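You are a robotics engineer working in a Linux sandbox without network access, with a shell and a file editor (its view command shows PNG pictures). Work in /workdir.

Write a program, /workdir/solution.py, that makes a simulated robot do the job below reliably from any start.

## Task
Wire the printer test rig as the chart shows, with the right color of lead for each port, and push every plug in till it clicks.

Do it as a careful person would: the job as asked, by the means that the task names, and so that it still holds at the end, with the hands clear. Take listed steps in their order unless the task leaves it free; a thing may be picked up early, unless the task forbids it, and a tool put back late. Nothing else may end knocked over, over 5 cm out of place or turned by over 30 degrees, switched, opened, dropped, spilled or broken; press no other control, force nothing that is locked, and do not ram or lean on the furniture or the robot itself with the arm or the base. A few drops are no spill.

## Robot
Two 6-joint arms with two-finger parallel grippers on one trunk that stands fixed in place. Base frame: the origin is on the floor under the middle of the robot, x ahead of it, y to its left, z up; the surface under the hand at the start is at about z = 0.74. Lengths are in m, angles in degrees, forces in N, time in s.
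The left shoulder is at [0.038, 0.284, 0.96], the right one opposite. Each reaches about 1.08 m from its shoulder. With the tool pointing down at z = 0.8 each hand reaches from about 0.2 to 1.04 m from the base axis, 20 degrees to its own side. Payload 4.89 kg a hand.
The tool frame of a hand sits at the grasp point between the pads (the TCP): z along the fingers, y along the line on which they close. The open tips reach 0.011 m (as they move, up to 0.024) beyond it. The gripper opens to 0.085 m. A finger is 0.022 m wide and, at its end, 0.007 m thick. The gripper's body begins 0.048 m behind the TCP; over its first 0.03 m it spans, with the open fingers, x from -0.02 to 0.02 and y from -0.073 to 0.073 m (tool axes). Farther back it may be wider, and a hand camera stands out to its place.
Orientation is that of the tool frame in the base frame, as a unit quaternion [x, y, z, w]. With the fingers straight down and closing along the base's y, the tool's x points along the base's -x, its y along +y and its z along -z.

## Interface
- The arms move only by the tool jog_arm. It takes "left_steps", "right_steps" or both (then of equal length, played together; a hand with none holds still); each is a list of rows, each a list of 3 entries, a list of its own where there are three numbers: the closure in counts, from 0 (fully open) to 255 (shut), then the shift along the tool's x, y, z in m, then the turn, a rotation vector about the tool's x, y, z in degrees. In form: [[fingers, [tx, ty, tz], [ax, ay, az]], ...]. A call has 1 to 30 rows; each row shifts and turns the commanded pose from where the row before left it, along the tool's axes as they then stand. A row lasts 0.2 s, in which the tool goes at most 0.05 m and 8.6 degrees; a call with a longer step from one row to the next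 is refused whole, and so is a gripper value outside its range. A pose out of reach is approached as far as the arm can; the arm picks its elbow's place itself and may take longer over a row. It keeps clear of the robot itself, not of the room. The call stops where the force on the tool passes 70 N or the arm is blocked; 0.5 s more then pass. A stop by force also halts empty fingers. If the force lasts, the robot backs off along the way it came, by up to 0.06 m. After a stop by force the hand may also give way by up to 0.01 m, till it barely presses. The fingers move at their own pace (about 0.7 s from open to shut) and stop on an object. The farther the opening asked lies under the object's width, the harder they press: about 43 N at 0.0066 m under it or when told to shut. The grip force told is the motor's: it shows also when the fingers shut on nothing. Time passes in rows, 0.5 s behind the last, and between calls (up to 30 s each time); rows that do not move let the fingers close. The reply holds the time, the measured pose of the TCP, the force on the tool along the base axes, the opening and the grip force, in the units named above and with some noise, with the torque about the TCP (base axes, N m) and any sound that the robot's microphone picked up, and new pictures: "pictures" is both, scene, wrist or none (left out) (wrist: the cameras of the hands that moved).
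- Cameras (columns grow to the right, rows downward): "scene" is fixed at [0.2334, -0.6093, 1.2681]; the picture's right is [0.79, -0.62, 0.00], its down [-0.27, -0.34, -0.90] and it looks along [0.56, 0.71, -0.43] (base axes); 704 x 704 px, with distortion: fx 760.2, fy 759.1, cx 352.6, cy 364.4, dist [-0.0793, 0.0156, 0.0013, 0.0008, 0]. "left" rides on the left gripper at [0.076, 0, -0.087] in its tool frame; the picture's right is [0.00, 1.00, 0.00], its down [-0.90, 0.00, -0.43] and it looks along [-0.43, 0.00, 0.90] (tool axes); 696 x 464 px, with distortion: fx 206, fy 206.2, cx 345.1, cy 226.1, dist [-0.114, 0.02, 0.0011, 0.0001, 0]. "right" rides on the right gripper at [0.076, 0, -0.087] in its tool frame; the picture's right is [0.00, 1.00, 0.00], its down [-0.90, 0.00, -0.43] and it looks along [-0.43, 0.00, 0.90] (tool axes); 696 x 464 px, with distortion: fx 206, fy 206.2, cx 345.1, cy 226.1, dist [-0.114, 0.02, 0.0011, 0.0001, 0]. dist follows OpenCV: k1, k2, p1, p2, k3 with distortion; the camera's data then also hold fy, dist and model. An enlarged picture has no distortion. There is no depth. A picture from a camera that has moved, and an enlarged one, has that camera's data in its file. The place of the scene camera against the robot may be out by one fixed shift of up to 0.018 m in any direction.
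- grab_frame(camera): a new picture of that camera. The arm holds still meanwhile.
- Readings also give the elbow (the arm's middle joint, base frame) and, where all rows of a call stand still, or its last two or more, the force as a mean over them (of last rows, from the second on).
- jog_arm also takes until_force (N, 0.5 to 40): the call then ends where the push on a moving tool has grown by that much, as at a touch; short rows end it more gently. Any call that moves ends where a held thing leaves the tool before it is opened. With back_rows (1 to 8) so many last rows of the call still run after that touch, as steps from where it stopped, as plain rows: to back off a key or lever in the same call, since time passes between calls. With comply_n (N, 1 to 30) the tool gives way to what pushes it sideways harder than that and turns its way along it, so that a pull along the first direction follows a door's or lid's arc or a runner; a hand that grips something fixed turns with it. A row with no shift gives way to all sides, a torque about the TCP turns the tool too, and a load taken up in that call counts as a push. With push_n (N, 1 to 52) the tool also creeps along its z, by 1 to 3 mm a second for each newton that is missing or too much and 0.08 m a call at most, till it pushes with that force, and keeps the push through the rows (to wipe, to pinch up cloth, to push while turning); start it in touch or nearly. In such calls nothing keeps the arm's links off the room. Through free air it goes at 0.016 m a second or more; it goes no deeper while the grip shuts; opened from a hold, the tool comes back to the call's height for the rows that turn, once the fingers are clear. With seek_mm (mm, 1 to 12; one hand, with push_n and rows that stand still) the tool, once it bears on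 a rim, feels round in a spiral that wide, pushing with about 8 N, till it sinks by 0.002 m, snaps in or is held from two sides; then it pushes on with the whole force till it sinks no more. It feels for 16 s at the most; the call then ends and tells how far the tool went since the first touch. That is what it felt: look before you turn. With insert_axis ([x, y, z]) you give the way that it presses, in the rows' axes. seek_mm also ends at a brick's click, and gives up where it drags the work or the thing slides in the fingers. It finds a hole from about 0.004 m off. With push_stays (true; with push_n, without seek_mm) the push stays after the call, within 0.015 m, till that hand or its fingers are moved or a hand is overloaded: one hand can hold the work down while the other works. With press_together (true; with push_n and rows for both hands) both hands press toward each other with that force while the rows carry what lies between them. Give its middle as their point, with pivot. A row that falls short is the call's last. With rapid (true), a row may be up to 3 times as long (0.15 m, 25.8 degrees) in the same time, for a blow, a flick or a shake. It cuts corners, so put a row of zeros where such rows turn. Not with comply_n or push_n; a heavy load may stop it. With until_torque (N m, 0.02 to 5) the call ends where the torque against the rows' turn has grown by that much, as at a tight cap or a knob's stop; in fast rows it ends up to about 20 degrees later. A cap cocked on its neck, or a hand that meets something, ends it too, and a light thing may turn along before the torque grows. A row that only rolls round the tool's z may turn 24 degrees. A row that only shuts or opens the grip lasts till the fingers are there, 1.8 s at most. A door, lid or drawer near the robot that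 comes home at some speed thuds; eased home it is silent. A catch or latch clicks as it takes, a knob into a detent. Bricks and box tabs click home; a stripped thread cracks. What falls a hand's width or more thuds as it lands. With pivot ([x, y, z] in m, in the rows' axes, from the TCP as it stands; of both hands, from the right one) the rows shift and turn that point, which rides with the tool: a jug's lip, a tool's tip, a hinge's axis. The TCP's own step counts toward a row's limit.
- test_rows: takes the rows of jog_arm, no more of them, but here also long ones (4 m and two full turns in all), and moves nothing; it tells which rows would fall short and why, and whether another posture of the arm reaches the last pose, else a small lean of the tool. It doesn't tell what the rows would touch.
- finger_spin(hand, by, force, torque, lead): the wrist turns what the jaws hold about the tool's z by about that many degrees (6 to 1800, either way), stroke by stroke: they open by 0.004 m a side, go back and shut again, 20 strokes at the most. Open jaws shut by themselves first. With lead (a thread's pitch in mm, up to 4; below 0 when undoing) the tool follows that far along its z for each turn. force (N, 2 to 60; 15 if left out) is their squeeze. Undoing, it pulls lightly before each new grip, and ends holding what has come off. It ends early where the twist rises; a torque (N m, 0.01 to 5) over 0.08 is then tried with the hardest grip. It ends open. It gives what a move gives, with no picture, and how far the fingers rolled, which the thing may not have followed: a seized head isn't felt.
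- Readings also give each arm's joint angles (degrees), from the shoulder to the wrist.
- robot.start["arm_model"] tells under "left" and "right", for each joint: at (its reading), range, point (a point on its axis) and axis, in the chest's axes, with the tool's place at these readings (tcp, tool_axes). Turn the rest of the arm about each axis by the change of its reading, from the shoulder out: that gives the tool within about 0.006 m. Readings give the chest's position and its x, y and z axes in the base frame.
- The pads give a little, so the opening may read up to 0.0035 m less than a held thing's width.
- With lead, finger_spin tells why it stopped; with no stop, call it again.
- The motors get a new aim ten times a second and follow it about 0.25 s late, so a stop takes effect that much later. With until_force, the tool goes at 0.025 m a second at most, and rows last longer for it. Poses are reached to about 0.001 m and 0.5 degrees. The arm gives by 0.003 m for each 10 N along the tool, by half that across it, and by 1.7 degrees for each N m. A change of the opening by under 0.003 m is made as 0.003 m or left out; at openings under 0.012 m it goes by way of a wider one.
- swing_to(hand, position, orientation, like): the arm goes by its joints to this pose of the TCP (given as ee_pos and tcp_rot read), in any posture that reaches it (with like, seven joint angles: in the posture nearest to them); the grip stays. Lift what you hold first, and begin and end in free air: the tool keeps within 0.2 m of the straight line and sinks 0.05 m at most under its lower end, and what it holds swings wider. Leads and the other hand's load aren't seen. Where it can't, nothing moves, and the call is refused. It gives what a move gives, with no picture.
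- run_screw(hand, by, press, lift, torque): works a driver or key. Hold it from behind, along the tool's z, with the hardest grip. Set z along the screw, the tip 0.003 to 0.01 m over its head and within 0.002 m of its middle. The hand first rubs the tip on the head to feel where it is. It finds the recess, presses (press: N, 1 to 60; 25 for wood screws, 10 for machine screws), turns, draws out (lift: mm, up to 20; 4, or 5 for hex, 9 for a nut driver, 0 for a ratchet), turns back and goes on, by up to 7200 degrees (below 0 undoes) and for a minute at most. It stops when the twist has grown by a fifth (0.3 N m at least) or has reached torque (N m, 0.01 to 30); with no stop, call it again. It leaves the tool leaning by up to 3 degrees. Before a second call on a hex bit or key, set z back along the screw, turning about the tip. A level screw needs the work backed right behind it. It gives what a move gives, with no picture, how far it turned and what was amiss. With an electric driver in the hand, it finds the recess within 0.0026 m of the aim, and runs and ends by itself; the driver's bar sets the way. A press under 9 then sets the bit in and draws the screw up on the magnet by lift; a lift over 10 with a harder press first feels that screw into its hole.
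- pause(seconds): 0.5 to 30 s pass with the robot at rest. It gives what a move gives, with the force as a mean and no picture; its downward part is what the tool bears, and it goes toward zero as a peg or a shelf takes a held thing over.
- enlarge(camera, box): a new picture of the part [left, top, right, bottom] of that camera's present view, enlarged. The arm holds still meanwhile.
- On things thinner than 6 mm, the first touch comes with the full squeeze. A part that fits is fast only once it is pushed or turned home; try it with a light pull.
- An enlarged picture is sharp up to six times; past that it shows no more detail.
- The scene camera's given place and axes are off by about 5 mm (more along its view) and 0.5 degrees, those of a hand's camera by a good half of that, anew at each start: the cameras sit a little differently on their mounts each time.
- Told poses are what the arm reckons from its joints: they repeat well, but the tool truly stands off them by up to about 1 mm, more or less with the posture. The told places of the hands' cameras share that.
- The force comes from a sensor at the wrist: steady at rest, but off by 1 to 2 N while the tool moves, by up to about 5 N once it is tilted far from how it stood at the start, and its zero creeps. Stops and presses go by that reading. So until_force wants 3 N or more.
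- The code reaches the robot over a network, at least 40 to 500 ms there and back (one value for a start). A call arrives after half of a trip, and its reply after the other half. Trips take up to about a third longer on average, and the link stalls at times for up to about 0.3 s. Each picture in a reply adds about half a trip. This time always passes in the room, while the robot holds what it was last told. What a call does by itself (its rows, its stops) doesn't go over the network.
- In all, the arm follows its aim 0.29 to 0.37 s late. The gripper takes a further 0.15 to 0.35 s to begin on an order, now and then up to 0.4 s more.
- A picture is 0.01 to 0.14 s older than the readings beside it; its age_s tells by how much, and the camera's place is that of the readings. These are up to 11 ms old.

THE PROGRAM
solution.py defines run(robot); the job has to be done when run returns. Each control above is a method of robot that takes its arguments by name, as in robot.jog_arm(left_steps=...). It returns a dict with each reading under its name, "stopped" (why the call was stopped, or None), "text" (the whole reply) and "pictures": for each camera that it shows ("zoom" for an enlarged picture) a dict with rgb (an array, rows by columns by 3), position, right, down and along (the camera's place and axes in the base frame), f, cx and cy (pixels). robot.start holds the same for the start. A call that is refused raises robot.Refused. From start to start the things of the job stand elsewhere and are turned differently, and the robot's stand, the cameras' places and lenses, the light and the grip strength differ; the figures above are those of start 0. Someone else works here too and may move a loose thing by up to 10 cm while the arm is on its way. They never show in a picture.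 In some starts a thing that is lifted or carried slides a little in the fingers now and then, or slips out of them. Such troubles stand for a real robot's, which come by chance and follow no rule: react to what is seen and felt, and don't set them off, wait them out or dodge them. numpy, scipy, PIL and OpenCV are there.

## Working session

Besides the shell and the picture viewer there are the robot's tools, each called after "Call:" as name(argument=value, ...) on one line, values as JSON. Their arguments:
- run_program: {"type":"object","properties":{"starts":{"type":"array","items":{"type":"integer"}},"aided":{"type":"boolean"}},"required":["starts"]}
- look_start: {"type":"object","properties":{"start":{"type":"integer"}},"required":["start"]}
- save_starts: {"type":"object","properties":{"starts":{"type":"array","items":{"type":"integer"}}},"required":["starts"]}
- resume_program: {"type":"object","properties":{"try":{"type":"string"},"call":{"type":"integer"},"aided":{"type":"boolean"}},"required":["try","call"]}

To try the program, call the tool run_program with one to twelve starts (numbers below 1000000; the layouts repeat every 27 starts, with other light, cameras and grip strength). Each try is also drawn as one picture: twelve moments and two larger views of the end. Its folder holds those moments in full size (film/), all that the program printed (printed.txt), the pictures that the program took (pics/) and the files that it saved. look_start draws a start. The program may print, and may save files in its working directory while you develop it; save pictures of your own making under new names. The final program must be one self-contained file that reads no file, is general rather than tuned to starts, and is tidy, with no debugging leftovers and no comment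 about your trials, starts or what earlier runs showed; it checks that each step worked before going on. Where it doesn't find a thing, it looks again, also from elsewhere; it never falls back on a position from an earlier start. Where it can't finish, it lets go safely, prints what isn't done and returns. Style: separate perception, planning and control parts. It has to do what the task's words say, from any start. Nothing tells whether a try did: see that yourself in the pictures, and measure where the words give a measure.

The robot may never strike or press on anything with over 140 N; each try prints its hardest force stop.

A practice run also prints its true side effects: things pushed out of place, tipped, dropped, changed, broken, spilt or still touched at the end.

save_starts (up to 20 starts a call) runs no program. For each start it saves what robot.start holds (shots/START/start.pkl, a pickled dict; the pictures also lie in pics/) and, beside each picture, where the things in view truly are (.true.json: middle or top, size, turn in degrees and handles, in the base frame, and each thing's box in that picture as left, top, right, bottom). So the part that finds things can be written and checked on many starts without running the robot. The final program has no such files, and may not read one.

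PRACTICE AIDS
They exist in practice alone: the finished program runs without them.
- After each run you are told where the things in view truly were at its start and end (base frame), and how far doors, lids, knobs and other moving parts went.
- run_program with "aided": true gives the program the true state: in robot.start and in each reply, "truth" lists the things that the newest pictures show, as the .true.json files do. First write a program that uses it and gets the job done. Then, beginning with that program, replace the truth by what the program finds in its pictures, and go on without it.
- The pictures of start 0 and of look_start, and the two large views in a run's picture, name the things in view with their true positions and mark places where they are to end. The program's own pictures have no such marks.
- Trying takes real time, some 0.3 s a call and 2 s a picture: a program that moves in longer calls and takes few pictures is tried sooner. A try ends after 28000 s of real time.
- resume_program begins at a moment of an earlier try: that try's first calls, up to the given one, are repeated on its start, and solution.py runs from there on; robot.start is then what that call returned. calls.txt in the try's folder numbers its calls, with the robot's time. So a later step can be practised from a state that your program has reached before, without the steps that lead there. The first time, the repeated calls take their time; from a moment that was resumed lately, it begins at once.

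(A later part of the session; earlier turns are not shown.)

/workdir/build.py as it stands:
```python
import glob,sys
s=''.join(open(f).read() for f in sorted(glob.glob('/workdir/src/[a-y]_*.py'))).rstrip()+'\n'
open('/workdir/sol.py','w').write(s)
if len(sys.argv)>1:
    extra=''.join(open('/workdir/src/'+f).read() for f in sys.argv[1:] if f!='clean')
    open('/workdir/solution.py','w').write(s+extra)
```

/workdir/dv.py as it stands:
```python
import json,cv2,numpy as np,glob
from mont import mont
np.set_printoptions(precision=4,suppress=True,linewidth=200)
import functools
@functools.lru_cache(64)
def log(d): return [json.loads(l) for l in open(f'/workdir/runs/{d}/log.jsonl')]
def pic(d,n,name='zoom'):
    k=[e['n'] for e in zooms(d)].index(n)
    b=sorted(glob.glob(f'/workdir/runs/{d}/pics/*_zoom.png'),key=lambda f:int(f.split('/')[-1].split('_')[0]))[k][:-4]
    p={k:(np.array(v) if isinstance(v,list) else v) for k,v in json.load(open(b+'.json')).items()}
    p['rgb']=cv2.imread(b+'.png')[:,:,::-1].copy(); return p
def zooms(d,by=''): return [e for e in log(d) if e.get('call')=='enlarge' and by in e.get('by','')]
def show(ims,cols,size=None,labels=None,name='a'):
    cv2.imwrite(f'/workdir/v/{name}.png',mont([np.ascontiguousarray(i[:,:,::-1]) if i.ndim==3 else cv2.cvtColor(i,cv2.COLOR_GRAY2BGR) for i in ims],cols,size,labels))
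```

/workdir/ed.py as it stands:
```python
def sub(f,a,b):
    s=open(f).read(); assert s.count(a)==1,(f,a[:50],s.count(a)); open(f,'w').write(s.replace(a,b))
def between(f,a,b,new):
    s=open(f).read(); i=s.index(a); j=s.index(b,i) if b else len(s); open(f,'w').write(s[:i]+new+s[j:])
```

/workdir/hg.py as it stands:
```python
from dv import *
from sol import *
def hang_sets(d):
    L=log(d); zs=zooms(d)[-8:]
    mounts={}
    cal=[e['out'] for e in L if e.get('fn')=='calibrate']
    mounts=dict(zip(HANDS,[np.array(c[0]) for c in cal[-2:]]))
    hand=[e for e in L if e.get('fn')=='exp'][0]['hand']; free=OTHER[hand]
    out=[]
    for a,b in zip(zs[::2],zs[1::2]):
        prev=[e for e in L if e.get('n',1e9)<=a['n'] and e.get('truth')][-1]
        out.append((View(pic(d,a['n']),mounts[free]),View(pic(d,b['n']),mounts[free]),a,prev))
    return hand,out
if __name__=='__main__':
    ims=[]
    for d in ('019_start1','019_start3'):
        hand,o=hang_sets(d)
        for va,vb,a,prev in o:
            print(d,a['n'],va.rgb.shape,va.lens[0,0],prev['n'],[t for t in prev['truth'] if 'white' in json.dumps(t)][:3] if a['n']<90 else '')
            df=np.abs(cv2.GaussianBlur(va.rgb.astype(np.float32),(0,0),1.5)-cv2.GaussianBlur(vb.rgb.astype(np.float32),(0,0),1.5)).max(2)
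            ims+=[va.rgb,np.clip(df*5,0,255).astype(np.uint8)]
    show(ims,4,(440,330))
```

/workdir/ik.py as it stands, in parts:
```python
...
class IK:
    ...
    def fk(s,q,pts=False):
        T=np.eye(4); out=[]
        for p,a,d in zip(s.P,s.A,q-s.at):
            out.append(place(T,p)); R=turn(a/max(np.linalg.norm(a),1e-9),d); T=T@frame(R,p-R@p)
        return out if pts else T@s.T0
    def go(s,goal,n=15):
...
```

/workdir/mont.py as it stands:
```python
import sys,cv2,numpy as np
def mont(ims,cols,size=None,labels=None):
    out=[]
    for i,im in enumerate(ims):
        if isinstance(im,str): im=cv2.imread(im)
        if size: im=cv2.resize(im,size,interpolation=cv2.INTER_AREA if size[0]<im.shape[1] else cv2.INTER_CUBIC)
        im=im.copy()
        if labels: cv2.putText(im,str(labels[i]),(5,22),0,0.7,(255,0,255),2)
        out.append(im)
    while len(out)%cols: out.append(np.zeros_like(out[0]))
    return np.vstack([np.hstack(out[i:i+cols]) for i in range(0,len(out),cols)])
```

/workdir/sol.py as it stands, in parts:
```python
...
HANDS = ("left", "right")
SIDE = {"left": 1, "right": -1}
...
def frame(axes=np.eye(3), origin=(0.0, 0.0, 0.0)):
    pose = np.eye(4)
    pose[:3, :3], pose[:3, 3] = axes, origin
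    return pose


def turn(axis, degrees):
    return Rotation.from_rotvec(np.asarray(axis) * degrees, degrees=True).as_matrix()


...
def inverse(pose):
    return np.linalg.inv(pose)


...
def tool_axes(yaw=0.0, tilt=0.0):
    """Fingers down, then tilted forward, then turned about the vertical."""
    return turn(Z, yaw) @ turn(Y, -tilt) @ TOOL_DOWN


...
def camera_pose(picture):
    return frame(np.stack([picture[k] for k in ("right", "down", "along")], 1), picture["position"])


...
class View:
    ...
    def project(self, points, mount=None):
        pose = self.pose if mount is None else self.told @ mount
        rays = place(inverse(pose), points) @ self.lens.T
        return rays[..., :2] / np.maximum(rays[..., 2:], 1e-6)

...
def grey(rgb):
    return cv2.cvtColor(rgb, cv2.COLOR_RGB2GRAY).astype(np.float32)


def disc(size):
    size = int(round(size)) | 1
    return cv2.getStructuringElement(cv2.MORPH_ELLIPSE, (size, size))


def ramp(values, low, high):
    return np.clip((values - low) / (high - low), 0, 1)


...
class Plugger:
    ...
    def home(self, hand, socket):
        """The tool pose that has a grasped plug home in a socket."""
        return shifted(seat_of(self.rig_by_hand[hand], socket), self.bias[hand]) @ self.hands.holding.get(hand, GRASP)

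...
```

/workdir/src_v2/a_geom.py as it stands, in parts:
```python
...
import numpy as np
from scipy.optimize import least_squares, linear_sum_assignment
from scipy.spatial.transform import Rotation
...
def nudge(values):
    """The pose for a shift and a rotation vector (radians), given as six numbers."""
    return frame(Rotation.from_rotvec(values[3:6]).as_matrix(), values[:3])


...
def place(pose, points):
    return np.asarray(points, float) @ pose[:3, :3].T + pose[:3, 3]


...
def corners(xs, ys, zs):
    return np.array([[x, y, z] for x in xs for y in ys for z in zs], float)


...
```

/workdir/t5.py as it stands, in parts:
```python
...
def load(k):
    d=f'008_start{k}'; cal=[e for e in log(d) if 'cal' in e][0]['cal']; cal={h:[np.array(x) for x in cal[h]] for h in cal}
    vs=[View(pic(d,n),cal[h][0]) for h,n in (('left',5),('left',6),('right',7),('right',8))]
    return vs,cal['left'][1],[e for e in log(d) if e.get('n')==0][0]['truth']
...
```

View /workdir/v/a.png

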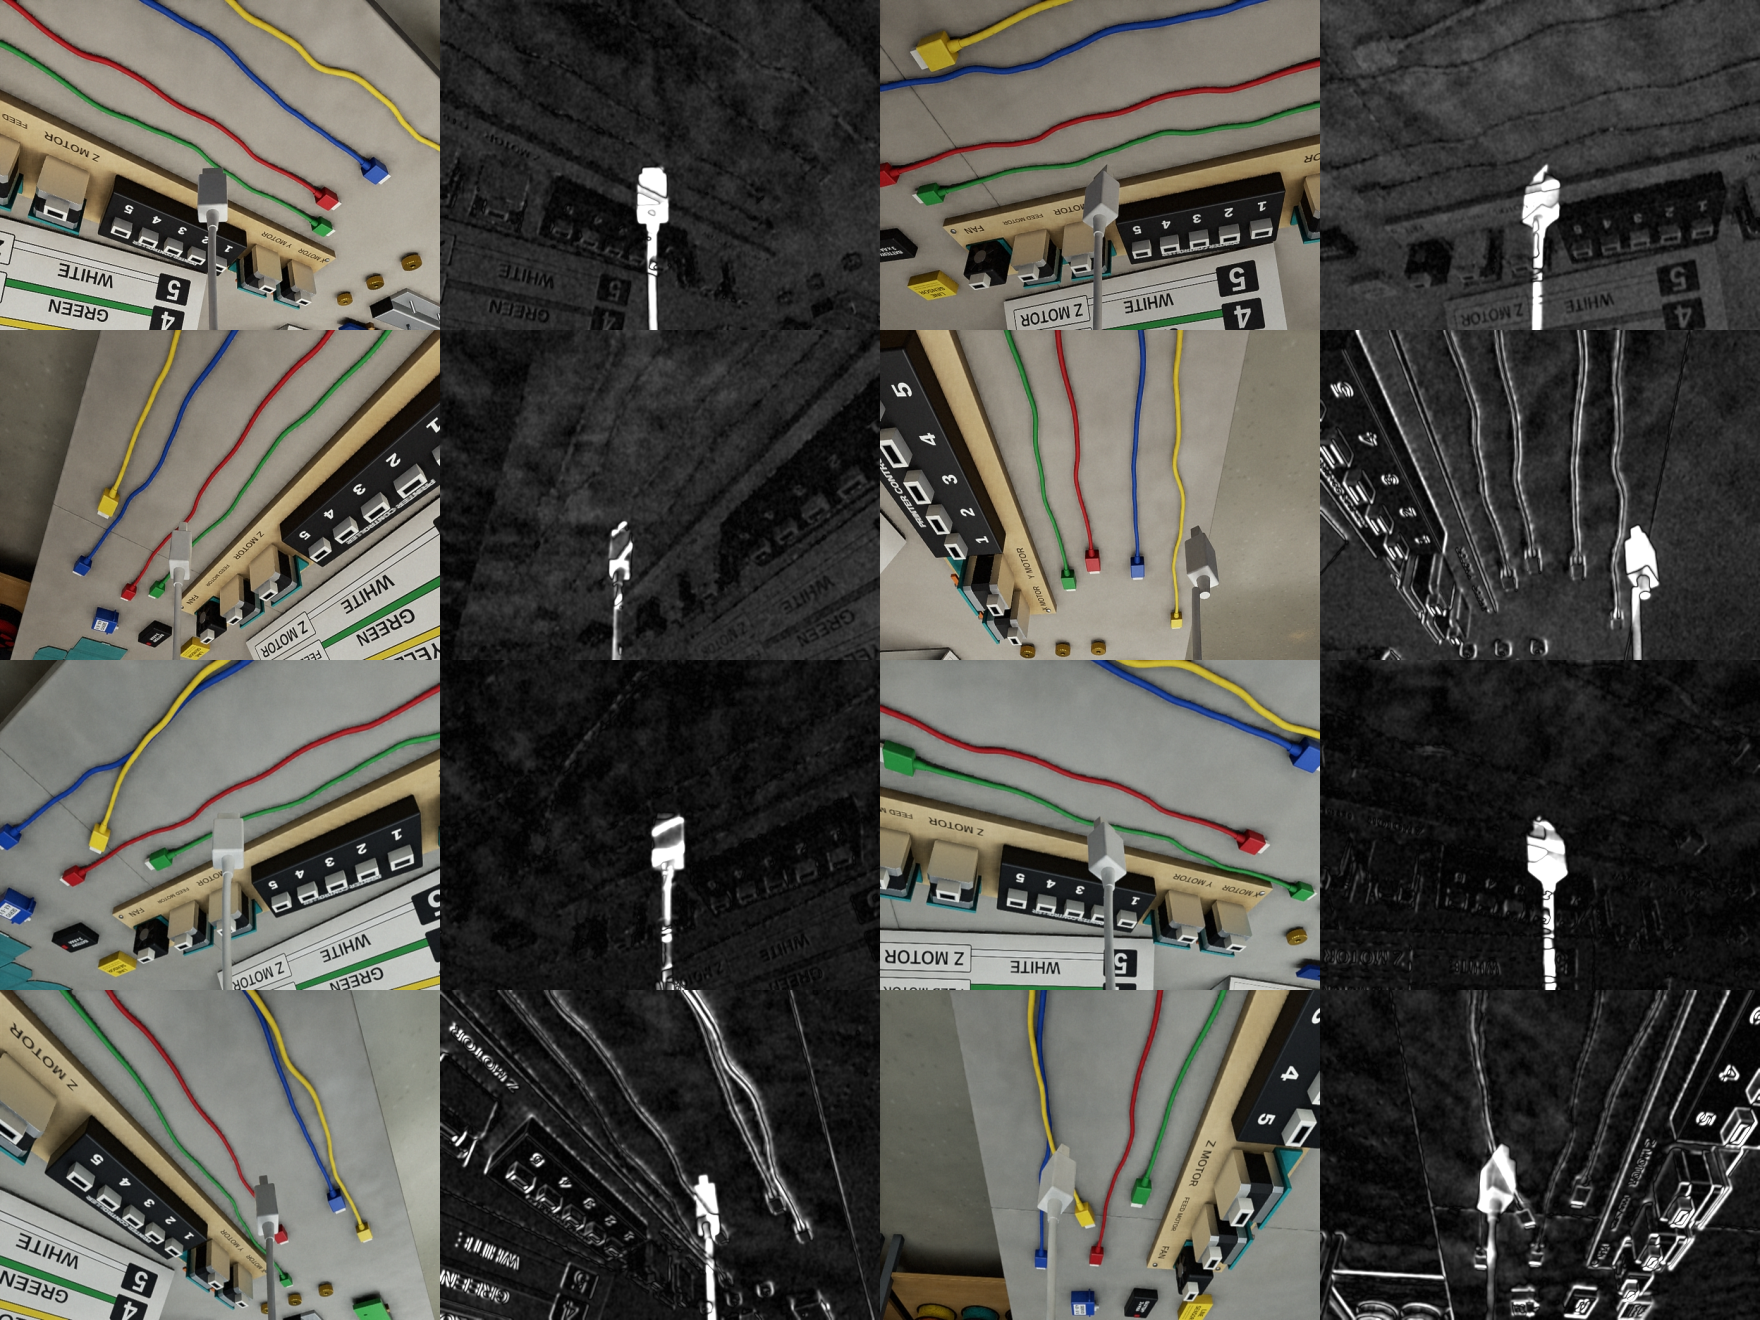

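```bash
cd /workdir && python - <<'E'
from dv import *
L=log('019_start1')
for e in L:
    if e.get('n') in (55,56,57,58,59,60): print(e['n'],e.get('call'),json.dumps(e.get('truth'))[:900])
E
```

```text
55 pause [{"name": "motor lead", "centre": [0.663, 0.022, 0.743], "corners": [[0.671, 0.227, 0.746], [0.671, 0.227, 0.746], [0.645, -0.183, 0.746], [0.645, -0.183, 0.746]], "top_z": 0.746}, {"name": "motor plug", "centre": [0.671, 0.245, 0.746], "size": [0.016, 0.012, 0.039], "yaw": 0.0, "tilt": 90, "foot_top_z": [0.74, 0.752]}, {"name": "motor plug", "centre": [0.642, -0.201, 0.746], "size": [0.016, 0.012, 0.039], "yaw": 172.0, "tilt": 90, "foot_top_z": [0.74, 0.752]}, {"name": "motor lead", "centre": [0.719, 0.006, 0.743], "corners": [[0.715, -0.2, 0.746], [0.722, 0.212, 0.746], [0.722, 0.212, 0.746], [0.715, -0.2, 0.746]], "top_z": 0.746}, {"name": "motor plug", "centre": [0.723, 0.229, 0.746], "size": [0.016, 0.012, 0.039], "yaw": -1.0, "tilt": 90, "foot_top_z": [0.74, 0.752]}, {"name": "motor plug", "centre": [0.715, -0.218, 0.746], "size": [0.016, 0.012, 0.039], "yaw": 179.0, "tilt": 90, "f
56 pause [{"name": "motor lead", "centre": [0.663, 0.022, 0.743], "corners": [[0.671, 0.227, 0.746], [0.671, 0.227, 0.746], [0.645, -0.183, 0.746], [0.645, -0.183, 0.746]], "top_z": 0.746}, {"name": "motor plug", "centre": [0.671, 0.245, 0.746], "size": [0.016, 0.012, 0.039], "yaw": 0.0, "tilt": 90, "foot_top_z": [0.74, 0.752]}, {"name": "motor plug", "centre": [0.642, -0.201, 0.746], "size": [0.016, 0.012, 0.039], "yaw": 172.0, "tilt": 90, "foot_top_z": [0.74, 0.752]}, {"name": "motor lead", "centre": [0.719, 0.006, 0.743], "corners": [[0.715, -0.2, 0.746], [0.722, 0.212, 0.746], [0.722, 0.212, 0.746], [0.715, -0.2, 0.746]], "top_z": 0.746}, {"name": "motor plug", "centre": [0.723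, 0.229, 0.746], "size": [0.016, 0.012, 0.039], "yaw": -1.0, "tilt": 90, "foot_top_z": [0.74, 0.752]}, {"name": "motor plug", "centre": [0.715, -0.218, 0.746], "size": [0.016, 0.012, 0.039], "yaw": 179.0, "tilt": 90, "f
57 jog_arm [{"name": "motor lead", "centre": [0.663, 0.022, 0.743], "corners": [[0.671, 0.227, 0.746], [0.671, 0.227, 0.746], [0.645, -0.183, 0.746], [0.645, -0.183, 0.746]], "top_z": 0.746}, {"name": "motor plug", "centre": [0.671, 0.245, 0.746], "size": [0.016, 0.012, 0.039], "yaw": 0.0, "tilt": 90, "foot_top_z": [0.74, 0.752]}, {"name": "motor plug", "centre": [0.642, -0.201, 0.746], "size": [0.016, 0.012, 0.039], "yaw": 172.0, "tilt": 90, "foot_top_z": [0.74, 0.752]}, {"name": "motor lead", "centre": [0.719, 0.006, 0.743], "corners": [[0.715, -0.2, 0.746], [0.722, 0.212, 0.746], [0.722, 0.212, 0.746], [0.715, -0.2, 0.746]], "top_z": 0.746}, {"name": "motor plug", "centre": [0.723, 0.229, 0.746], "size": [0.016, 0.012, 0.039], "yaw": -1.0, "tilt": 90, "foot_top_z": [0.74, 0.752]}, {"name": "motor plug", "centre": [0.715, -0.218, 0.746], "size": [0.016, 0.012, 0.039], "yaw": 179.0, "tilt": 90, "f
58 pause [{"name": "motor lead", "centre": [0.663, 0.022, 0.743], "corners": [[0.671, 0.227, 0.746], [0.671, 0.227, 0.746], [0.645, -0.183, 0.746], [0.645, -0.183, 0.746]], "top_z": 0.746}, {"name": "motor plug", "centre": [0.671, 0.245, 0.746], "size": [0.016, 0.012, 0.039], "yaw": 0.0, "tilt": 90, "foot_top_z": [0.74, 0.752]}, {"name": "motor plug", "centre": [0.642, -0.201, 0.746], "size": [0.016, 0.012, 0.039], "yaw": 172.0, "tilt": 90, "foot_top_z": [0.74, 0.752]}, {"name": "motor lead", "centre": [0.719, 0.006, 0.743], "corners": [[0.715, -0.2, 0.746], [0.722, 0.212, 0.746], [0.722, 0.212, 0.746], [0.715, -0.2, 0.746]], "top_z": 0.746}, {"name": "motor plug",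 "centre": [0.723, 0.229, 0.746], "size": [0.016, 0.012, 0.039], "yaw": -1.0, "tilt": 90, "foot_top_z": [0.74, 0.752]}, {"name": "motor plug", "centre": [0.715, -0.218, 0.746], "size": [0.016, 0.012, 0.039], "yaw": 179.0, "tilt": 90, "f
59 enlarge [{"name": "motor lead", "centre": [0.663, 0.022, 0.743], "corners": [[0.671, 0.227, 0.746], [0.671, 0.227, 0.746], [0.645, -0.183, 0.746], [0.645, -0.183, 0.746]], "top_z": 0.746}, {"name": "motor plug", "centre": [0.671, 0.245, 0.746], "size": [0.016, 0.012, 0.039], "yaw": 0.0, "tilt": 90, "foot_top_z": [0.74, 0.752]}, {"name": "motor plug", "centre": [0.642, -0.201, 0.746], "size": [0.016, 0.012, 0.039], "yaw": 172.0, "tilt": 90, "foot_top_z": [0.74, 0.752]}, {"name": "motor lead", "centre": [0.719, 0.006, 0.743], "corners": [[0.715, -0.2, 0.746], [0.722, 0.212, 0.746], [0.722, 0.212, 0.746], [0.715, -0.2, 0.746]], "top_z": 0.746}, {"name": "motor plug", "centre": [0.723, 0.229, 0.746], "size": [0.016, 0.012, 0.039], "yaw": -1.0, "tilt": 90, "foot_top_z": [0.74, 0.752]}, {"name": "motor plug", "centre": [0.715, -0.218, 0.746], "size": [0.016, 0.012, 0.039], "yaw": 179.0, "tilt": 90, "f
60 jog_arm [{"name": "motor lead", "centre": [0.663, 0.022, 0.743], "corners": [[0.671, 0.227, 0.746], [0.671, 0.227, 0.746], [0.645, -0.183, 0.746], [0.645, -0.183, 0.746]], "top_z": 0.746}, {"name": "motor plug", "centre": [0.671, 0.245, 0.746], "size": [0.016, 0.012, 0.039], "yaw": 0.0, "tilt": 90, "foot_top_z": [0.74, 0.752]}, {"name": "motor plug", "centre": [0.642, -0.201, 0.746], "size": [0.016, 0.012, 0.039], "yaw": 172.0, "tilt": 90, "foot_top_z": [0.74, 0.752]}, {"name": "motor lead", "centre": [0.719, 0.006, 0.743], "corners": [[0.715, -0.2, 0.746], [0.722, 0.212, 0.746], [0.722, 0.212, 0.746], [0.715, -0.2, 0.746]], "top_z": 0.746},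 {"name": "motor plug", "centre": [0.723, 0.229, 0.746], "size": [0.016, 0.012, 0.039], "yaw": -1.0, "tilt": 90, "foot_top_z": [0.74, 0.752]}, {"name": "motor plug", "centre": [0.715, -0.218, 0.746], "size": [0.016, 0.012, 0.039], "yaw": 179.0, "tilt": 90, "f
```

```bash
cd /workdir && cat > ins.py <<'E'
from dv import *
import sys
def ins(d):
    L=log(d); home=None; n=0; row=''
    for e in L:
        n=e.get('n',n)
        if e.get('enter')=='insert': row=f"{d[:3]}/{d[9:]} #{n} {e['a'][0][0]}{e['a'][1]}"
        if e.get('fn')=='home': home=np.array(e['out']); hand=e['hand']
        if row and e.get('call')=='jog_arm' and home is not None:
            by=e['by']; p=(np.array(e[hand+'_ee_pos'])-home[:3,3])*1000; f=e[hand+'_wrist_force']; h=('*' if e.get('heard') else '')
            if 'feel<find_hole' in by: row+=f" T{p[2]:.1f}{'' if e['stopped'] else 'n'}{h}"
            elif 'rub_in' in by: row+=f" R({p[0]:.1f},{p[1]:.1f},{p[2]:.1f};{f[2]:.0f}){h}"
            elif 'push_home' in by: row+=f" P({p[0]:.1f},{p[1]:.1f},{p[2]:.1f};{f[2]:.0f}){h}"
        if e.get('leave')=='insert': print(row,e.get('trouble','')); row=''
if __name__=='__main__':
    for d in sys.argv[1:]: ins(d)
E
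python ins.py 014_start0 014_start2 014_start9 018_start1 018_start5 | cut -c1-230
```

```text
014/0 #45 l2 T9.0 R(-1.3,-0.4,5.0;12) P(-1.4,-0.1,0.0;13)* P(-1.1,-0.1,0.3;1) 
014/0 #54 r9 T8.5 R(-0.5,-0.3,4.3;13) P(-0.7,-0.5,-0.8;19)* P(-0.2,-0.5,-0.4;3) 
014/0 #94 l6 T8.8 R(-0.7,-0.4,4.5;10) P(-0.9,-0.3,-0.1;16)* P(-0.4,-0.3,0.3;-1) 
014/0 #103 r0 T8.7 R(-0.1,-0.0,4.3;13) P(-0.3,-0.2,-1.1;18)* P(0.0,-0.1,-0.8;6) 
014/0 #133 l4 T8.4 R(-1.0,-0.0,4.0;11) P(-1.1,-0.0,-0.8;14)* P(-0.7,-0.0,-0.4;0) 
014/0 #142 r7 T7.8 R(-0.3,-0.1,4.5;17) P(-0.4,-0.4,-0.1;19)* P(-0.1,-0.4,0.2;5) 
014/0 #182 l3 T9.8 R(-0.8,-0.0,5.0;11) P(-0.9,-0.1,0.3;14)* P(-0.6,-0.1,0.6;3) 
014/0 #191 r8 T7.0 R(-0.2,-0.3,3.8;15) P(-0.2,-0.2,-0.9;20)* P(0.2,-0.3,-0.5;4) 
014/0 #231 l5 T7.2 R(-0.2,0.3,4.1;12) P(-0.4,0.3,-0.4;16)* P(0.0,0.3,0.0;0) 
014/0 #240 r1 T7.7 R(-0.4,-0.5,4.7;14) P(0.0,-0.4,-0.2;17)* P(0.4,-0.5,0.2;3) 
014/2 #45 l5 T8.1 R(-0.0,0.0,4.6;15) P(-0.2,0.3,0.6;20)* P(0.2,0.3,0.9;5) 
014/2 #54 r1 T7.5 R(0.1,0.0,4.1;14) P(-0.1,0.0,-0.3;17)* P(0.2,0.0,0.1;3) 
014/2 #104 l6 T9.8 R(-0.2,0.2,5.1;14) P(-0.2,0.4,0.4;18)* P(0.2,0.4,0.8;4) 
014/2 #113 r0 T9.1 R(-0.5,0.1,4.2;12) P(-0.7,0.2,-0.5;16)* P(-0.5,0.2,-0.3;4) 
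014/2 #143 l2 T10.1 R(-0.9,0.1,5.1;13) P(-0.9,0.1,0.5;15)* P(-0.6,0.1,0.8;3) 
014/2 #152 r9 T6.8 R(-0.4,0.1,3.2;15) P(-0.6,-0.2,-0.5;19)* P(-0.2,-0.4,-0.3;1) 
014/2 #182 l4 T9.0 R(-0.6,-0.1,5.0;12) P(-0.7,-0.2,0.0;16)* P(-0.4,-0.2,0.4;3) 
014/2 #191 r7 T7.8 R(-0.3,-0.0,3.8;15) P(-0.4,-0.0,-0.1;20)* P(0.0,-0.0,0.3;3) 
014/9 #45 l4 T8.1 R(-0.1,0.3,4.8;14) P(0.4,0.2,0.7;18)* P(0.7,0.2,1.0;2) 
014/9 #54 r7 T7.9 R(0.4,-0.7,4.7;13) P(0.6,-0.6,-0.1;15)* P(0.9,-0.6,0.3;1) 
014/9 #84 l6 T11.0 R(0.9,0.5,6.8;12) P(0.8,0.3,2.0;18)* P(1.2,0.3,2.3;1) 
014/9 #93 r0 T8.4 R(0.3,-0.5,4.6;11) P(0.1,-0.7,-0.5;15)* P(0.3,-0.7,-0.3;0) 
014/9 #167 l5 T9.9 R(-0.4,0.3,5.5;13) P(-0.4,0.6,0.7;18)* P(0.0,0.6,1.0;2) 
014/9 #176 r1 T9.3 R(-0.4,0.1,5.6;11) P(-0.2,-0.0,0.4;16)* P(0.1,-0.0,0.7;3) 
014/9 #206 l2 T9.1 R(-0.4,-0.4,5.4;16) P(-0.5,-0.4,1.4;16)* P(-0.2,-0.3,1.7;4) 
014/9 #215 r9 T7.8 R(0.2,-0.5,5.2;13) P(0.1,-0.3,0.7;18)* P(0.5,-0.3,1.1;2) 
018/1 #105 l2 T1.8n R(0.2,0.0,-1.5;11) P(0.0,0.0,-1.8;22) P(-0.1,0.0,-2.0;28) P(0.1,0.0,-3.6;31) P(0.4,0.3,-3.2;-0) a plug did not stay in its socket
018/1 #272 l4 T8.5 R(-0.5,0.2,4.1;9) P(-0.9,-0.1,-0.6;12)* P(-0.5,-0.1,-0.3;-2) 
018/1 #281 r7 T9.2 R(0.3,-0.4,5.4;15) P(0.4,-0.4,1.0;18)* P(0.7,-0.4,1.4;4) 
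018/1 #311 l6 T5.5 R(-0.1,-0.3,2.7;10) P(-0.2,0.0,-1.3;15)* P(0.2,0.3,-1.0;-3) 
018/1 #320 r0 T8.0 R(0.1,-0.1,4.8;14) P(-0.1,-0.2,-0.1;18)* P(0.2,-0.2,0.2;5) 
018/1 #350 l5 T7.4 R(-0.1,-0.1,3.8;11) P(-0.2,-0.2,-0.4;15)* P(0.2,-0.2,0.0;-1) 
018/1 #359 r1 T8.2 R(-0.2,-0.1,5.0;15) P(-0.4,-0.3,0.2;19)* P(-0.1,-0.3,0.5;4) 
018/1 #409 l3 T9.0 R(-0.8,-0.3,4.9;8) P(-1.0,-0.3,-0.1;13)* P(-0.6,-0.3,0.3;-3) 
018/1 #418 r8 T7.5 R(0.1,-0.1,4.6;17) P(0.1,-0.1,0.2;19)* P(0.5,-0.2,0.6;4) 
018/1 #696 l2 T8.0 R(-0.1,0.0,7.7;14) R(2.6,0.3,6.9;14) R(-2.1,0.4,7.5;16) R(5.3,0.4,5.0;10) P(4.9,0.5,3.9;19) P(4.7,0.5,3.5;26) P(4.9,0.3,2.4;31) P(5.8,0.1,3.0;-1) P(-1.6,0.1,-0.7;15) P(-2.2,0.3,-3.9;23)* P(-1.7,0.3,-3.6;-4) 
018/1 #721 r9 T8.9 R(-0.0,0.4,8.5;21) R(2.5,0.2,7.9;20) R(-1.7,0.4,8.6;20) R(4.8,-0.0,6.0;16) P(4.5,0.1,4.8;24) P(4.5,0.2,4.2;32) P(4.2,0.2,2.9;37) P(5.2,0.1,3.4;3) a plug did not stay in its socket
018/1 #819 l2 T9.8 R(-0.4,0.4,5.2;7) P(-0.6,0.4,0.2;12)* P(-0.3,0.4,0.5;-1) 
018/1 #828 r9 T9.3 R(-0.9,0.1,5.7;15) P(-1.4,0.3,4.9;24) P(-1.6,0.4,4.4;34) P(-1.0,-0.0,3.1;36) P(0.1,0.2,3.7;4) P(-0.4,-0.0,-0.3;22) P(-0.6,-0.2,-1.0;33) P(-0.7,-0.3,-2.1;37) P(-0.2,-0.2,-1.7;4) 
018/5 #131 l2 T2.1n R(0.4,-0.4,0.4;17) P(0.3,-0.4,0.1;25) P(0.3,-0.4,-1.1;30) P(0.2,-0.3,-1.5;35) P(0.8,-0.3,-1.2;3) a plug did not stay in its socket
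018/5 #256 l6 T8.6 R(0.3,0.0,5.2;14) P(0.0,-0.1,0.6;18)* P(0.3,-0.1,0.9;2) 
018/5 #265 r0 T8.2 R(-0.1,-0.2,4.1;13) P(-0.3,-0.2,-1.0;18)* P(0.1,-0.2,-0.8;4) 
018/5 #305 l4 T8.6 R(-0.2,-0.5,5.3;12) P(-0.3,-0.5,0.3;16)* P(0.1,-0.5,0.7;1) 
018/5 #314 r7 T7.7 R(-0.1,0.3,4.4;15) P(0.0,0.2,0.3;20)* P(0.5,0.2,0.7;3) 
018/5 #344 l5 T15.9 R(0.3,-0.3,14.9;19) R(3.5,-0.3,13.3;14) P(6.4,-0.3,10.2;21) P(8.9,-0.4,4.1;22) P(9.9,-0.3,2.1;34) P(11.3,-0.3,3.0;3) a plug did not stay in its socket
018/5 #392 l5 T7.6 R(-1.1,0.3,3.7;14) P(-1.6,0.2,3.0;24) P(-1.3,0.6,0.8;29) P(-1.0,0.3,-1.4;32)* P(-0.4,0.1,-1.7;1) 
018/5 #403 r1 T8.4 R(-0.3,0.4,8.0;19) R(2.1,0.1,5.3;16) P(1.6,0.1,4.2;24) P(1.5,0.1,3.0;32) P(0.6,0.4,0.3;34) P(1.4,0.1,0.0;3)* P(-0.1,0.2,1.2;2) 
```

```bash
cd /workdir && cat > t20.py <<'E'
from ik import *
np.set_printoptions(suppress=True,linewidth=200)
st=pickle.load(open('shots/0/start.pkl','rb'))
seat=inverse(frame(Rotation.from_quat(st['right_tcp_rot']).as_matrix(),st['right_ee_pos']))@camera_pose(st['pictures']['right'])
def see(point,axes,away):
    sight=seat[:3,:3]@turn(X,15)@Z
    return frame(axes,point-axes@(seat[:3,3]+away*sight))
for hand in HANDS:
  sd=-SIDE[hand]
  for x in (0.667,0.717):
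    P=np.array([x,0.04*sd,0.88])
    ik=IK(0,hand); ik.go(frame(tool_axes(),(x,-0.42*sd,1.02)))
    for yaw in (90,45,0,-30,-45,0,45,90,110,135):
        T=see(P,tool_axes(yaw*sd,50),0.23)
        r=ik.go(T,5); q=ik.q.copy()
        out=[]
        for tilt in (20,45,70):
            ik.q=q.copy(); r2=ik.go(frame(tool_axes(yaw*sd,tilt),P+0.01*Z),5); out.append((r2[2],r2[4],r2[8]))
        ik.q=q
        print(hand,x,yaw,np.round(T[:3,3]-P,3),r[2],r[4],r[8],'wrist',np.round(ik.fk(q,True)[5],2),out)
    if hand=='left': break
E
python t20.py
```

```text
left 0.667 90 [-0.001  0.084  0.116] 62 4 0.0 wrist [0.57 0.24 1.14] [(71, np.int64(4), np.float64(0.0)), (69, np.int64(4), np.float64(0.0)), (65, np.int64(2), np.float64(0.0))]
left 0.667 45 [-0.06   0.059  0.116] 47 4 0.0 wrist [0.41 0.17 1.08] [(51, np.int64(4), np.float64(0.0)), (49, np.int64(4), np.float64(0.0)), (47, np.int64(4), np.float64(0.0))]
left 0.667 0 [-0.084 -0.001  0.116] 47 4 0.0 wrist [0.34 0.01 1.08] [(55, np.int64(6), np.float64(0.0)), (52, np.int64(6), np.float64(0.0)), (45, np.int64(6), np.float64(0.0))]
left 0.667 -30 [-0.073 -0.043  0.116] 32 6 0.0 wrist [ 0.37 -0.1   1.13] [(38, np.int64(6), np.float64(0.0)), (33, np.int64(6), np.float64(0.0)), (16, np.int64(6), np.float64(0.0))]
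left 0.667 -45 [-0.059 -0.06   0.116] 30 6 0.0 wrist [ 0.41 -0.16  1.16] [(36, np.int64(6), np.float64(0.0)), (31, np.int64(6), np.float64(0.0)), (10, np.int64(6), np.float64(0.0))]
left 0.667 0 [-0.084 -0.001  0.116] 30 6 0.0 wrist [0.34 0.01 1.08] [(55, np.int64(6), np.float64(0.0)), (52, np.int64(6), np.float64(0.0)), (45, np.int64(6), np.float64(0.0))]
left 0.667 45 [-0.06   0.059  0.116] 47 4 0.0 wrist [0.41 0.17 1.08] [(51, np.int64(4), np.float64(0.0)), (49, np.int64(4), np.float64(0.0)), (47, np.int64(4), np.float64(0.0))]
left 0.667 90 [-0.001  0.084  0.116] 49 4 0.0 wrist [0.57 0.24 1.14] [(71, np.int64(4), np.float64(0.0)), (69, np.int64(4), np.float64(0.0)), (65, np.int64(2), np.float64(0.0))]
left 0.667 110 [0.028 0.079 0.116] 64 7 0.0 wrist [0.66 0.22 1.18] [(69, np.int64(7), np.float64(0.0)), (66, np.int64(7), np.float64(0.0)), (56, np.int64(7), np.float64(0.0))]
left 0.667 135 [0.059 0.06  0.116] 28 4 0.0 wrist [0.78 0.16 1.21] [(39, np.int64(4), np.float64(0.0)), (36, np.int64(4), np.float64(0.0)), (23, np.int64(7), np.float64(0.0))]
right 0.667 90 [ 0.001 -0.084  0.116] 62 4 0.0 wrist [ 0.57 -0.24  1.14] [(71, np.int64(4), np.float64(0.0)), (69, np.int64(4), np.float64(0.0)), (65, np.int64(2), np.float64(0.0))]
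right 0.667 45 [-0.059 -0.06   0.116] 47 4 0.0 wrist [ 0.41 -0.17  1.08] [(51, np.int64(4), np.float64(0.0)), (49, np.int64(4), np.float64(0.0)), (47, np.int64(4), np.float64(0.0))]
right 0.667 0 [-0.084 -0.001  0.116] 47 4 0.0 wrist [ 0.34 -0.01  1.08] [(55, np.int64(6), np.float64(0.0)), (52, np.int64(6), np.float64(0.0)), (45, np.int64(6), np.float64(0.0))]
right 0.667 -30 [-0.073  0.042  0.116] 32 6 0.0 wrist [0.37 0.1  1.13] [(38, np.int64(6), np.float64(0.0)), (33, np.int64(6), np.float64(0.0)), (16, np.int64(6), np.float64(0.0))]
right 0.667 -45 [-0.06   0.059  0.116] 30 6 0.0 wrist [0.41 0.16 1.16] [(36, np.int64(6), np.float64(0.0)), (31, np.int64(6), np.float64(0.0)), (10, np.int64(6), np.float64(0.0))]
right 0.667 0 [-0.084 -0.001  0.116] 31 6 0.0 wrist [ 0.34 -0.01  1.08] [(55, np.int64(6), np.float64(0.0)), (52, np.int64(6), np.float64(0.0)), (45, np.int64(6), np.float64(0.0))]
right 0.667 45 [-0.059 -0.06   0.116] 47 4 0.0 wrist [ 0.41 -0.17  1.08] [(51, np.int64(4), np.float64(0.0)), (49, np.int64(4), np.float64(0.0)), (47, np.int64(4), np.float64(0.0))]
right 0.667 90 [ 0.001 -0.084  0.116] 49 4 0.0 wrist [ 0.57 -0.24  1.14] [(71, np.int64(4), np.float64(0.0)), (69, np.int64(4), np.float64(0.0)), (65, np.int64(2), np.float64(0.0))]
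right 0.667 110 [ 0.029 -0.079  0.116] 64 7 0.0 wrist [ 0.66 -0.22  1.18] [(69, np.int64(7), np.float64(0.0)), (66, np.int64(7), np.float64(0.0)), (56, np.int64(7), np.float64(0.0))]
right 0.667 135 [ 0.06  -0.059  0.116] 28 4 0.0 wrist [ 0.78 -0.16  1.21] [(39, np.int64(4), np.float64(0.0)), (36, np.int64(4), np.float64(0.0)), (23, np.int64(7), np.float64(0.0))]
right 0.717 90 [ 0.001 -0.084  0.116] 71 4 0.0 wrist [ 0.62 -0.24  1.14] [(69, np.int64(2), np.float64(0.0)), (69, np.int64(2), np.float64(0.0)), (61, np.int64(2), np.float64(0.0))]
right 0.717 45 [-0.059 -0.06   0.116] 54 4 0.0 wrist [ 0.46 -0.17  1.08] [(59, np.int64(4), np.float64(0.0)), (56, np.int64(4), np.float64(0.0)), (54, np.int64(4), np.float64(0.0))]
right 0.717 0 [-0.084 -0.001  0.116] 53 6 0.0 wrist [ 0.39 -0.    1.08] [(56, np.int64(6), np.float64(0.0)), (54, np.int64(6), np.float64(0.0)), (48, np.int64(6), np.float64(0.0))]
right 0.717 -30 [-0.073  0.042  0.116] 33 6 0.0 wrist [0.41 0.11 1.12] [(39, np.int64(6), np.float64(0.0)), (34, np.int64(6), np.float64(0.0)), (17, np.int64(6), np.float64(0.0))]
right 0.717 -45 [-0.06   0.059  0.116] 30 6 0.0 wrist [0.45 0.16 1.15] [(36, np.int64(6), np.float64(0.0)), (31, np.int64(6), np.float64(0.0)), (10, np.int64(6), np.float64(0.0))]
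right 0.717 0 [-0.084 -0.001  0.116] 31 6 0.0 wrist [ 0.39 -0.    1.08] [(56, np.int64(6), np.float64(0.0)), (54, np.int64(6), np.float64(0.0)), (48, np.int64(6), np.float64(0.0))]
right 0.717 45 [-0.059 -0.06   0.116] 54 4 0.0 wrist [ 0.46 -0.17  1.08] [(59, np.int64(4), np.float64(0.0)), (56, np.int64(4), np.float64(0.0)), (54, np.int64(4), np.float64(0.0))]
right 0.717 90 [ 0.001 -0.084  0.116] 56 4 0.0 wrist [ 0.62 -0.24  1.14] [(69, np.int64(2), np.float64(0.0)), (69, np.int64(2), np.float64(0.0)), (61, np.int64(2), np.float64(0.0))]
right 0.717 110 [ 0.029 -0.079  0.116] 59 4 0.0 wrist [ 0.71 -0.22  1.18] [(61, np.int64(4), np.float64(0.0)), (61, np.int64(4), np.float64(0.0)), (54, np.int64(7), np.float64(0.0))]
right 0.717 135 [ 0.06  -0.059  0.116] -2 4 4.83 wrist [ 0.81 -0.17  1.21] [(24, np.int64(4), np.float64(0.0)), (18, np.int64(4), np.float64(0.0)), (9, np.int64(4), np.float64(0.0))]
```

```bash
cd /workdir && cat > src/f_hanging.py <<'E'

# ----------------------------------------------------------------------------
# Perception: a plug that hangs in the air
# ----------------------------------------------------------------------------

PLUG_SOLIDS = (corners((-0.0218, 0), (-0.0075, 0.0075), (-0.0056, 0.0056)),
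               corners((0, 0.0083), (-0.006, 0.006), (-0.0028, 0.0028)),
               np.array([turn(X, angle) @ (x, radius, 0) for angle in range(0, 360, 45)
                         for x, radius in ((-0.0218, 0.0035), (-0.031, 0.0025))]))
POINTING_DOWN = np.stack([-Z, -Y, -X], 1)


def changes(view, earlier):
    """How surely each pixel of a view differs from an earlier one taken at the same place, from 0 to 1."""
    now, then = (cv2.GaussianBlur(each.rgb.astype(np.float32), (0, 0), 1.2) for each in (view, earlier))
    warp = (earlier.lens @ earlier.pose[:3, :3].T @ view.pose[:3, :3] @ inverse(view.lens)).astype(np.float32)
    try:
        warp = cv2.findTransformECC(grey(now), grey(then), warp / warp[2, 2], cv2.MOTION_HOMOGRAPHY,
                                    (cv2.TERM_CRITERIA_COUNT | cv2.TERM_CRITERIA_EPS, 20, 1e-5))[1]
    except cv2.error:
        pass
    then = cv2.warpPerspective(then, warp, now.shape[1::-1], flags=cv2.INTER_LINEAR | cv2.WARP_INVERSE_MAP)
    covered = cv2.erode(np.uint8(then.min(2) > 0), disc(7)) > 0
    then *= np.median(now[covered] / then[covered], 0)
    edges = cv2.morphologyEx(then, cv2.MORPH_GRADIENT, disc(3))
    return covered * ramp((np.abs(now - then) - 0.4 * edges).max(2), 3, 9).astype(np.float32)


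class HangingPlug:
    """Finds a plug by its outlines; each view is set against one that was taken without the plug."""

    def __init__(self, views, bare_views):
        self.views, self.outlines = views, [changes(*pair) for pair in zip(views, bare_views)]

    def thickest_spot(self, expected):
        """The point near an expected one at which all views show something as thick as a plug."""
        steps = np.arange(-0.07, 0.0701, 0.002)
        points = expected + np.moveaxis(np.array(np.meshgrid(steps, steps, steps)), 0, -1).reshape(len(steps), -1, 3)
        votes = 0
        for view, outline in zip(self.views, self.outlines):
            size = int(0.013 * view.lens[0, 0] / np.linalg.norm(expected - view.pose[:3, 3]))
            pixels = view.project(points).astype(np.float32)
            votes = votes + cv2.remap(cv2.blur(outline, (size, size)), pixels, None, cv2.INTER_LINEAR)
        return points.reshape(-1, 3)[np.argmax(votes)]

    def cover(self, plug):
        """For each view, how much of the plug's shape at this pose is within the outline, and the shape's size."""
        sums = []
        for view, outline in zip(self.views, self.outlines):
            solids = [view.project(place(plug, solid)) for solid in PLUG_SOLIDS]
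            low, high = (np.clip(limit(np.concatenate(solids), 0) + margin, 0, outline.shape[::-1]).astype(int)
                         for limit, margin in ((np.min, -1), (np.max, 2)))
            part = outline[low[1]:high[1], low[0]:high[0]]
            shape = np.zeros(np.maximum(part.shape, 1), np.uint8)
            for solid in solids:
                cv2.fillConvexPoly(shape, cv2.convexHull(np.int32((solid - low) * 16)), 1, shift=4)
            sums.append(((part * shape).sum(), shape.sum() + 1))
        return np.array(sums).T

    def locate(self, expected):
        """The plug's pose, or None if the views do not agree on one."""
        middle = frame(POINTING_DOWN, self.thickest_spot(expected))

        def pose(values):
            return middle @ nudge(values * ([0.01] * 3 + [1] * 3)) @ frame(origin=0.01 * X)

        def misfit(values):
            inside, size = self.cover(pose(values))
            return np.sum(0.4 * size - inside)

        def refine(values, step):
            simplex = np.vstack([values, values + step * np.eye(6)]) - step / 6
            return minimize(misfit, values, method="Nelder-Mead",
                            options={"initial_simplex": simplex, "xatol": step / 40, "fatol": 2, "maxfev": 250})

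        guesses = [np.array([0, 0, 0, *Rotation.from_euler("xyz", angles, degrees=True).as_rotvec()])
                   for angles in corners(range(-90, 90, 30), range(-50, 51, 25), range(-50, 51, 25))]
        best = min((refine(guess, 0.3) for guess in sorted(guesses, key=misfit)[:6]), key=lambda fit: fit.fun)
        plug = pose(refine(best.x, 0.15).x)
        inside, size = self.cover(plug)
        return plug if np.mean(inside / size) > 0.7 else None
E
python - <<'E'
from ed import *
sub('/workdir/src/a_geom.py','import least_squares, linear_sum_assignment','import least_squares, linear_sum_assignment, minimize')
E
cat > t21.py <<'E'
from hg import *
import time
def draw(view,outline,plug):
    im=view.rgb.copy(); o=cv2.cvtColor((outline*255).astype(np.uint8),cv2.COLOR_GRAY2RGB)
    c=view.project(place(plug,[-0.01,0,0])).astype(int)
    res=[]
    for i in (im,o):
        i=cv2.resize(cv2.getRectSubPix(i,(140,140),(float(c[0]),float(c[1]))),None,fx=3,fy=3)
        for s in PLUG_SOLIDS:
            h=cv2.convexHull(np.int32((view.project(place(plug,s))-c+70)*3)); cv2.polylines(i,[h],True,(255,0,255),1)
        res.append(i)
    return res
def truth_plug(e,near):
    ps=[t for t in e['truth'] if t['name']=='motor plug']
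    return min(ps,key=lambda t:np.linalg.norm(np.array(t['centre'])-near))
def describe(plug):
    return np.round(place(plug,[-0.0109,0,0]),4),'tilt',round(np.degrees(np.arccos(-plug[2,0]))),'yaw',round(np.degrees(np.arctan2(plug[1,1],plug[0,1])))%180
if __name__=='__main__':
    ims=[]
    for d in ('019_start1','019_start3'):
        hand,o=hang_sets(d); o=o[:3]
        t=time.time(); H=HangingPlug([x[0] for x in o],[x[1] for x in o]); t1=time.time()-t
        tp=truth_plug(o[0][3],np.array([0.7,0,0.88]))
        plug=H.locate(np.array(tp['centre'])+[0.02,-0.02,0.02])
        print(d,t1,time.time()-t,describe(plug),H.cover(plug)[0]/H.cover(plug)[1])
        for x in o: t=truth_plug(x[3],plug[:3,3]); print(t['centre'],t['yaw'],t['tilt'])
        for v,ol in zip(H.views,H.outlines): ims+=draw(v,ol,plug)
    show(ims,6,(300,300))
E
python build.py && python t21.py
```

```text
019_start1 0.5286056995391846 1.0161206722259521 (array([0.6655, 0.0404, 0.8865]), 'tilt', 2, 'yaw', 125) [0.9645 0.9433 0.8851]
[0.667, 0.04, 0.883] 123.0 2
[0.667, 0.04, 0.884] 123.0 2
[0.667, 0.038, 0.884] 123.0 2
019_start3 1.0328450202941895 1.6561765670776367 (array([ 0.714 , -0.04  ,  0.8833]), 'tilt', 1, 'yaw', 73) [0.8918 0.9444 0.9514]
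[0.712, -0.039, 0.881] 62.0 2
[0.716, -0.04, 0.883] 61.0 2
[0.716, -0.039, 0.883] 62.0 2
```

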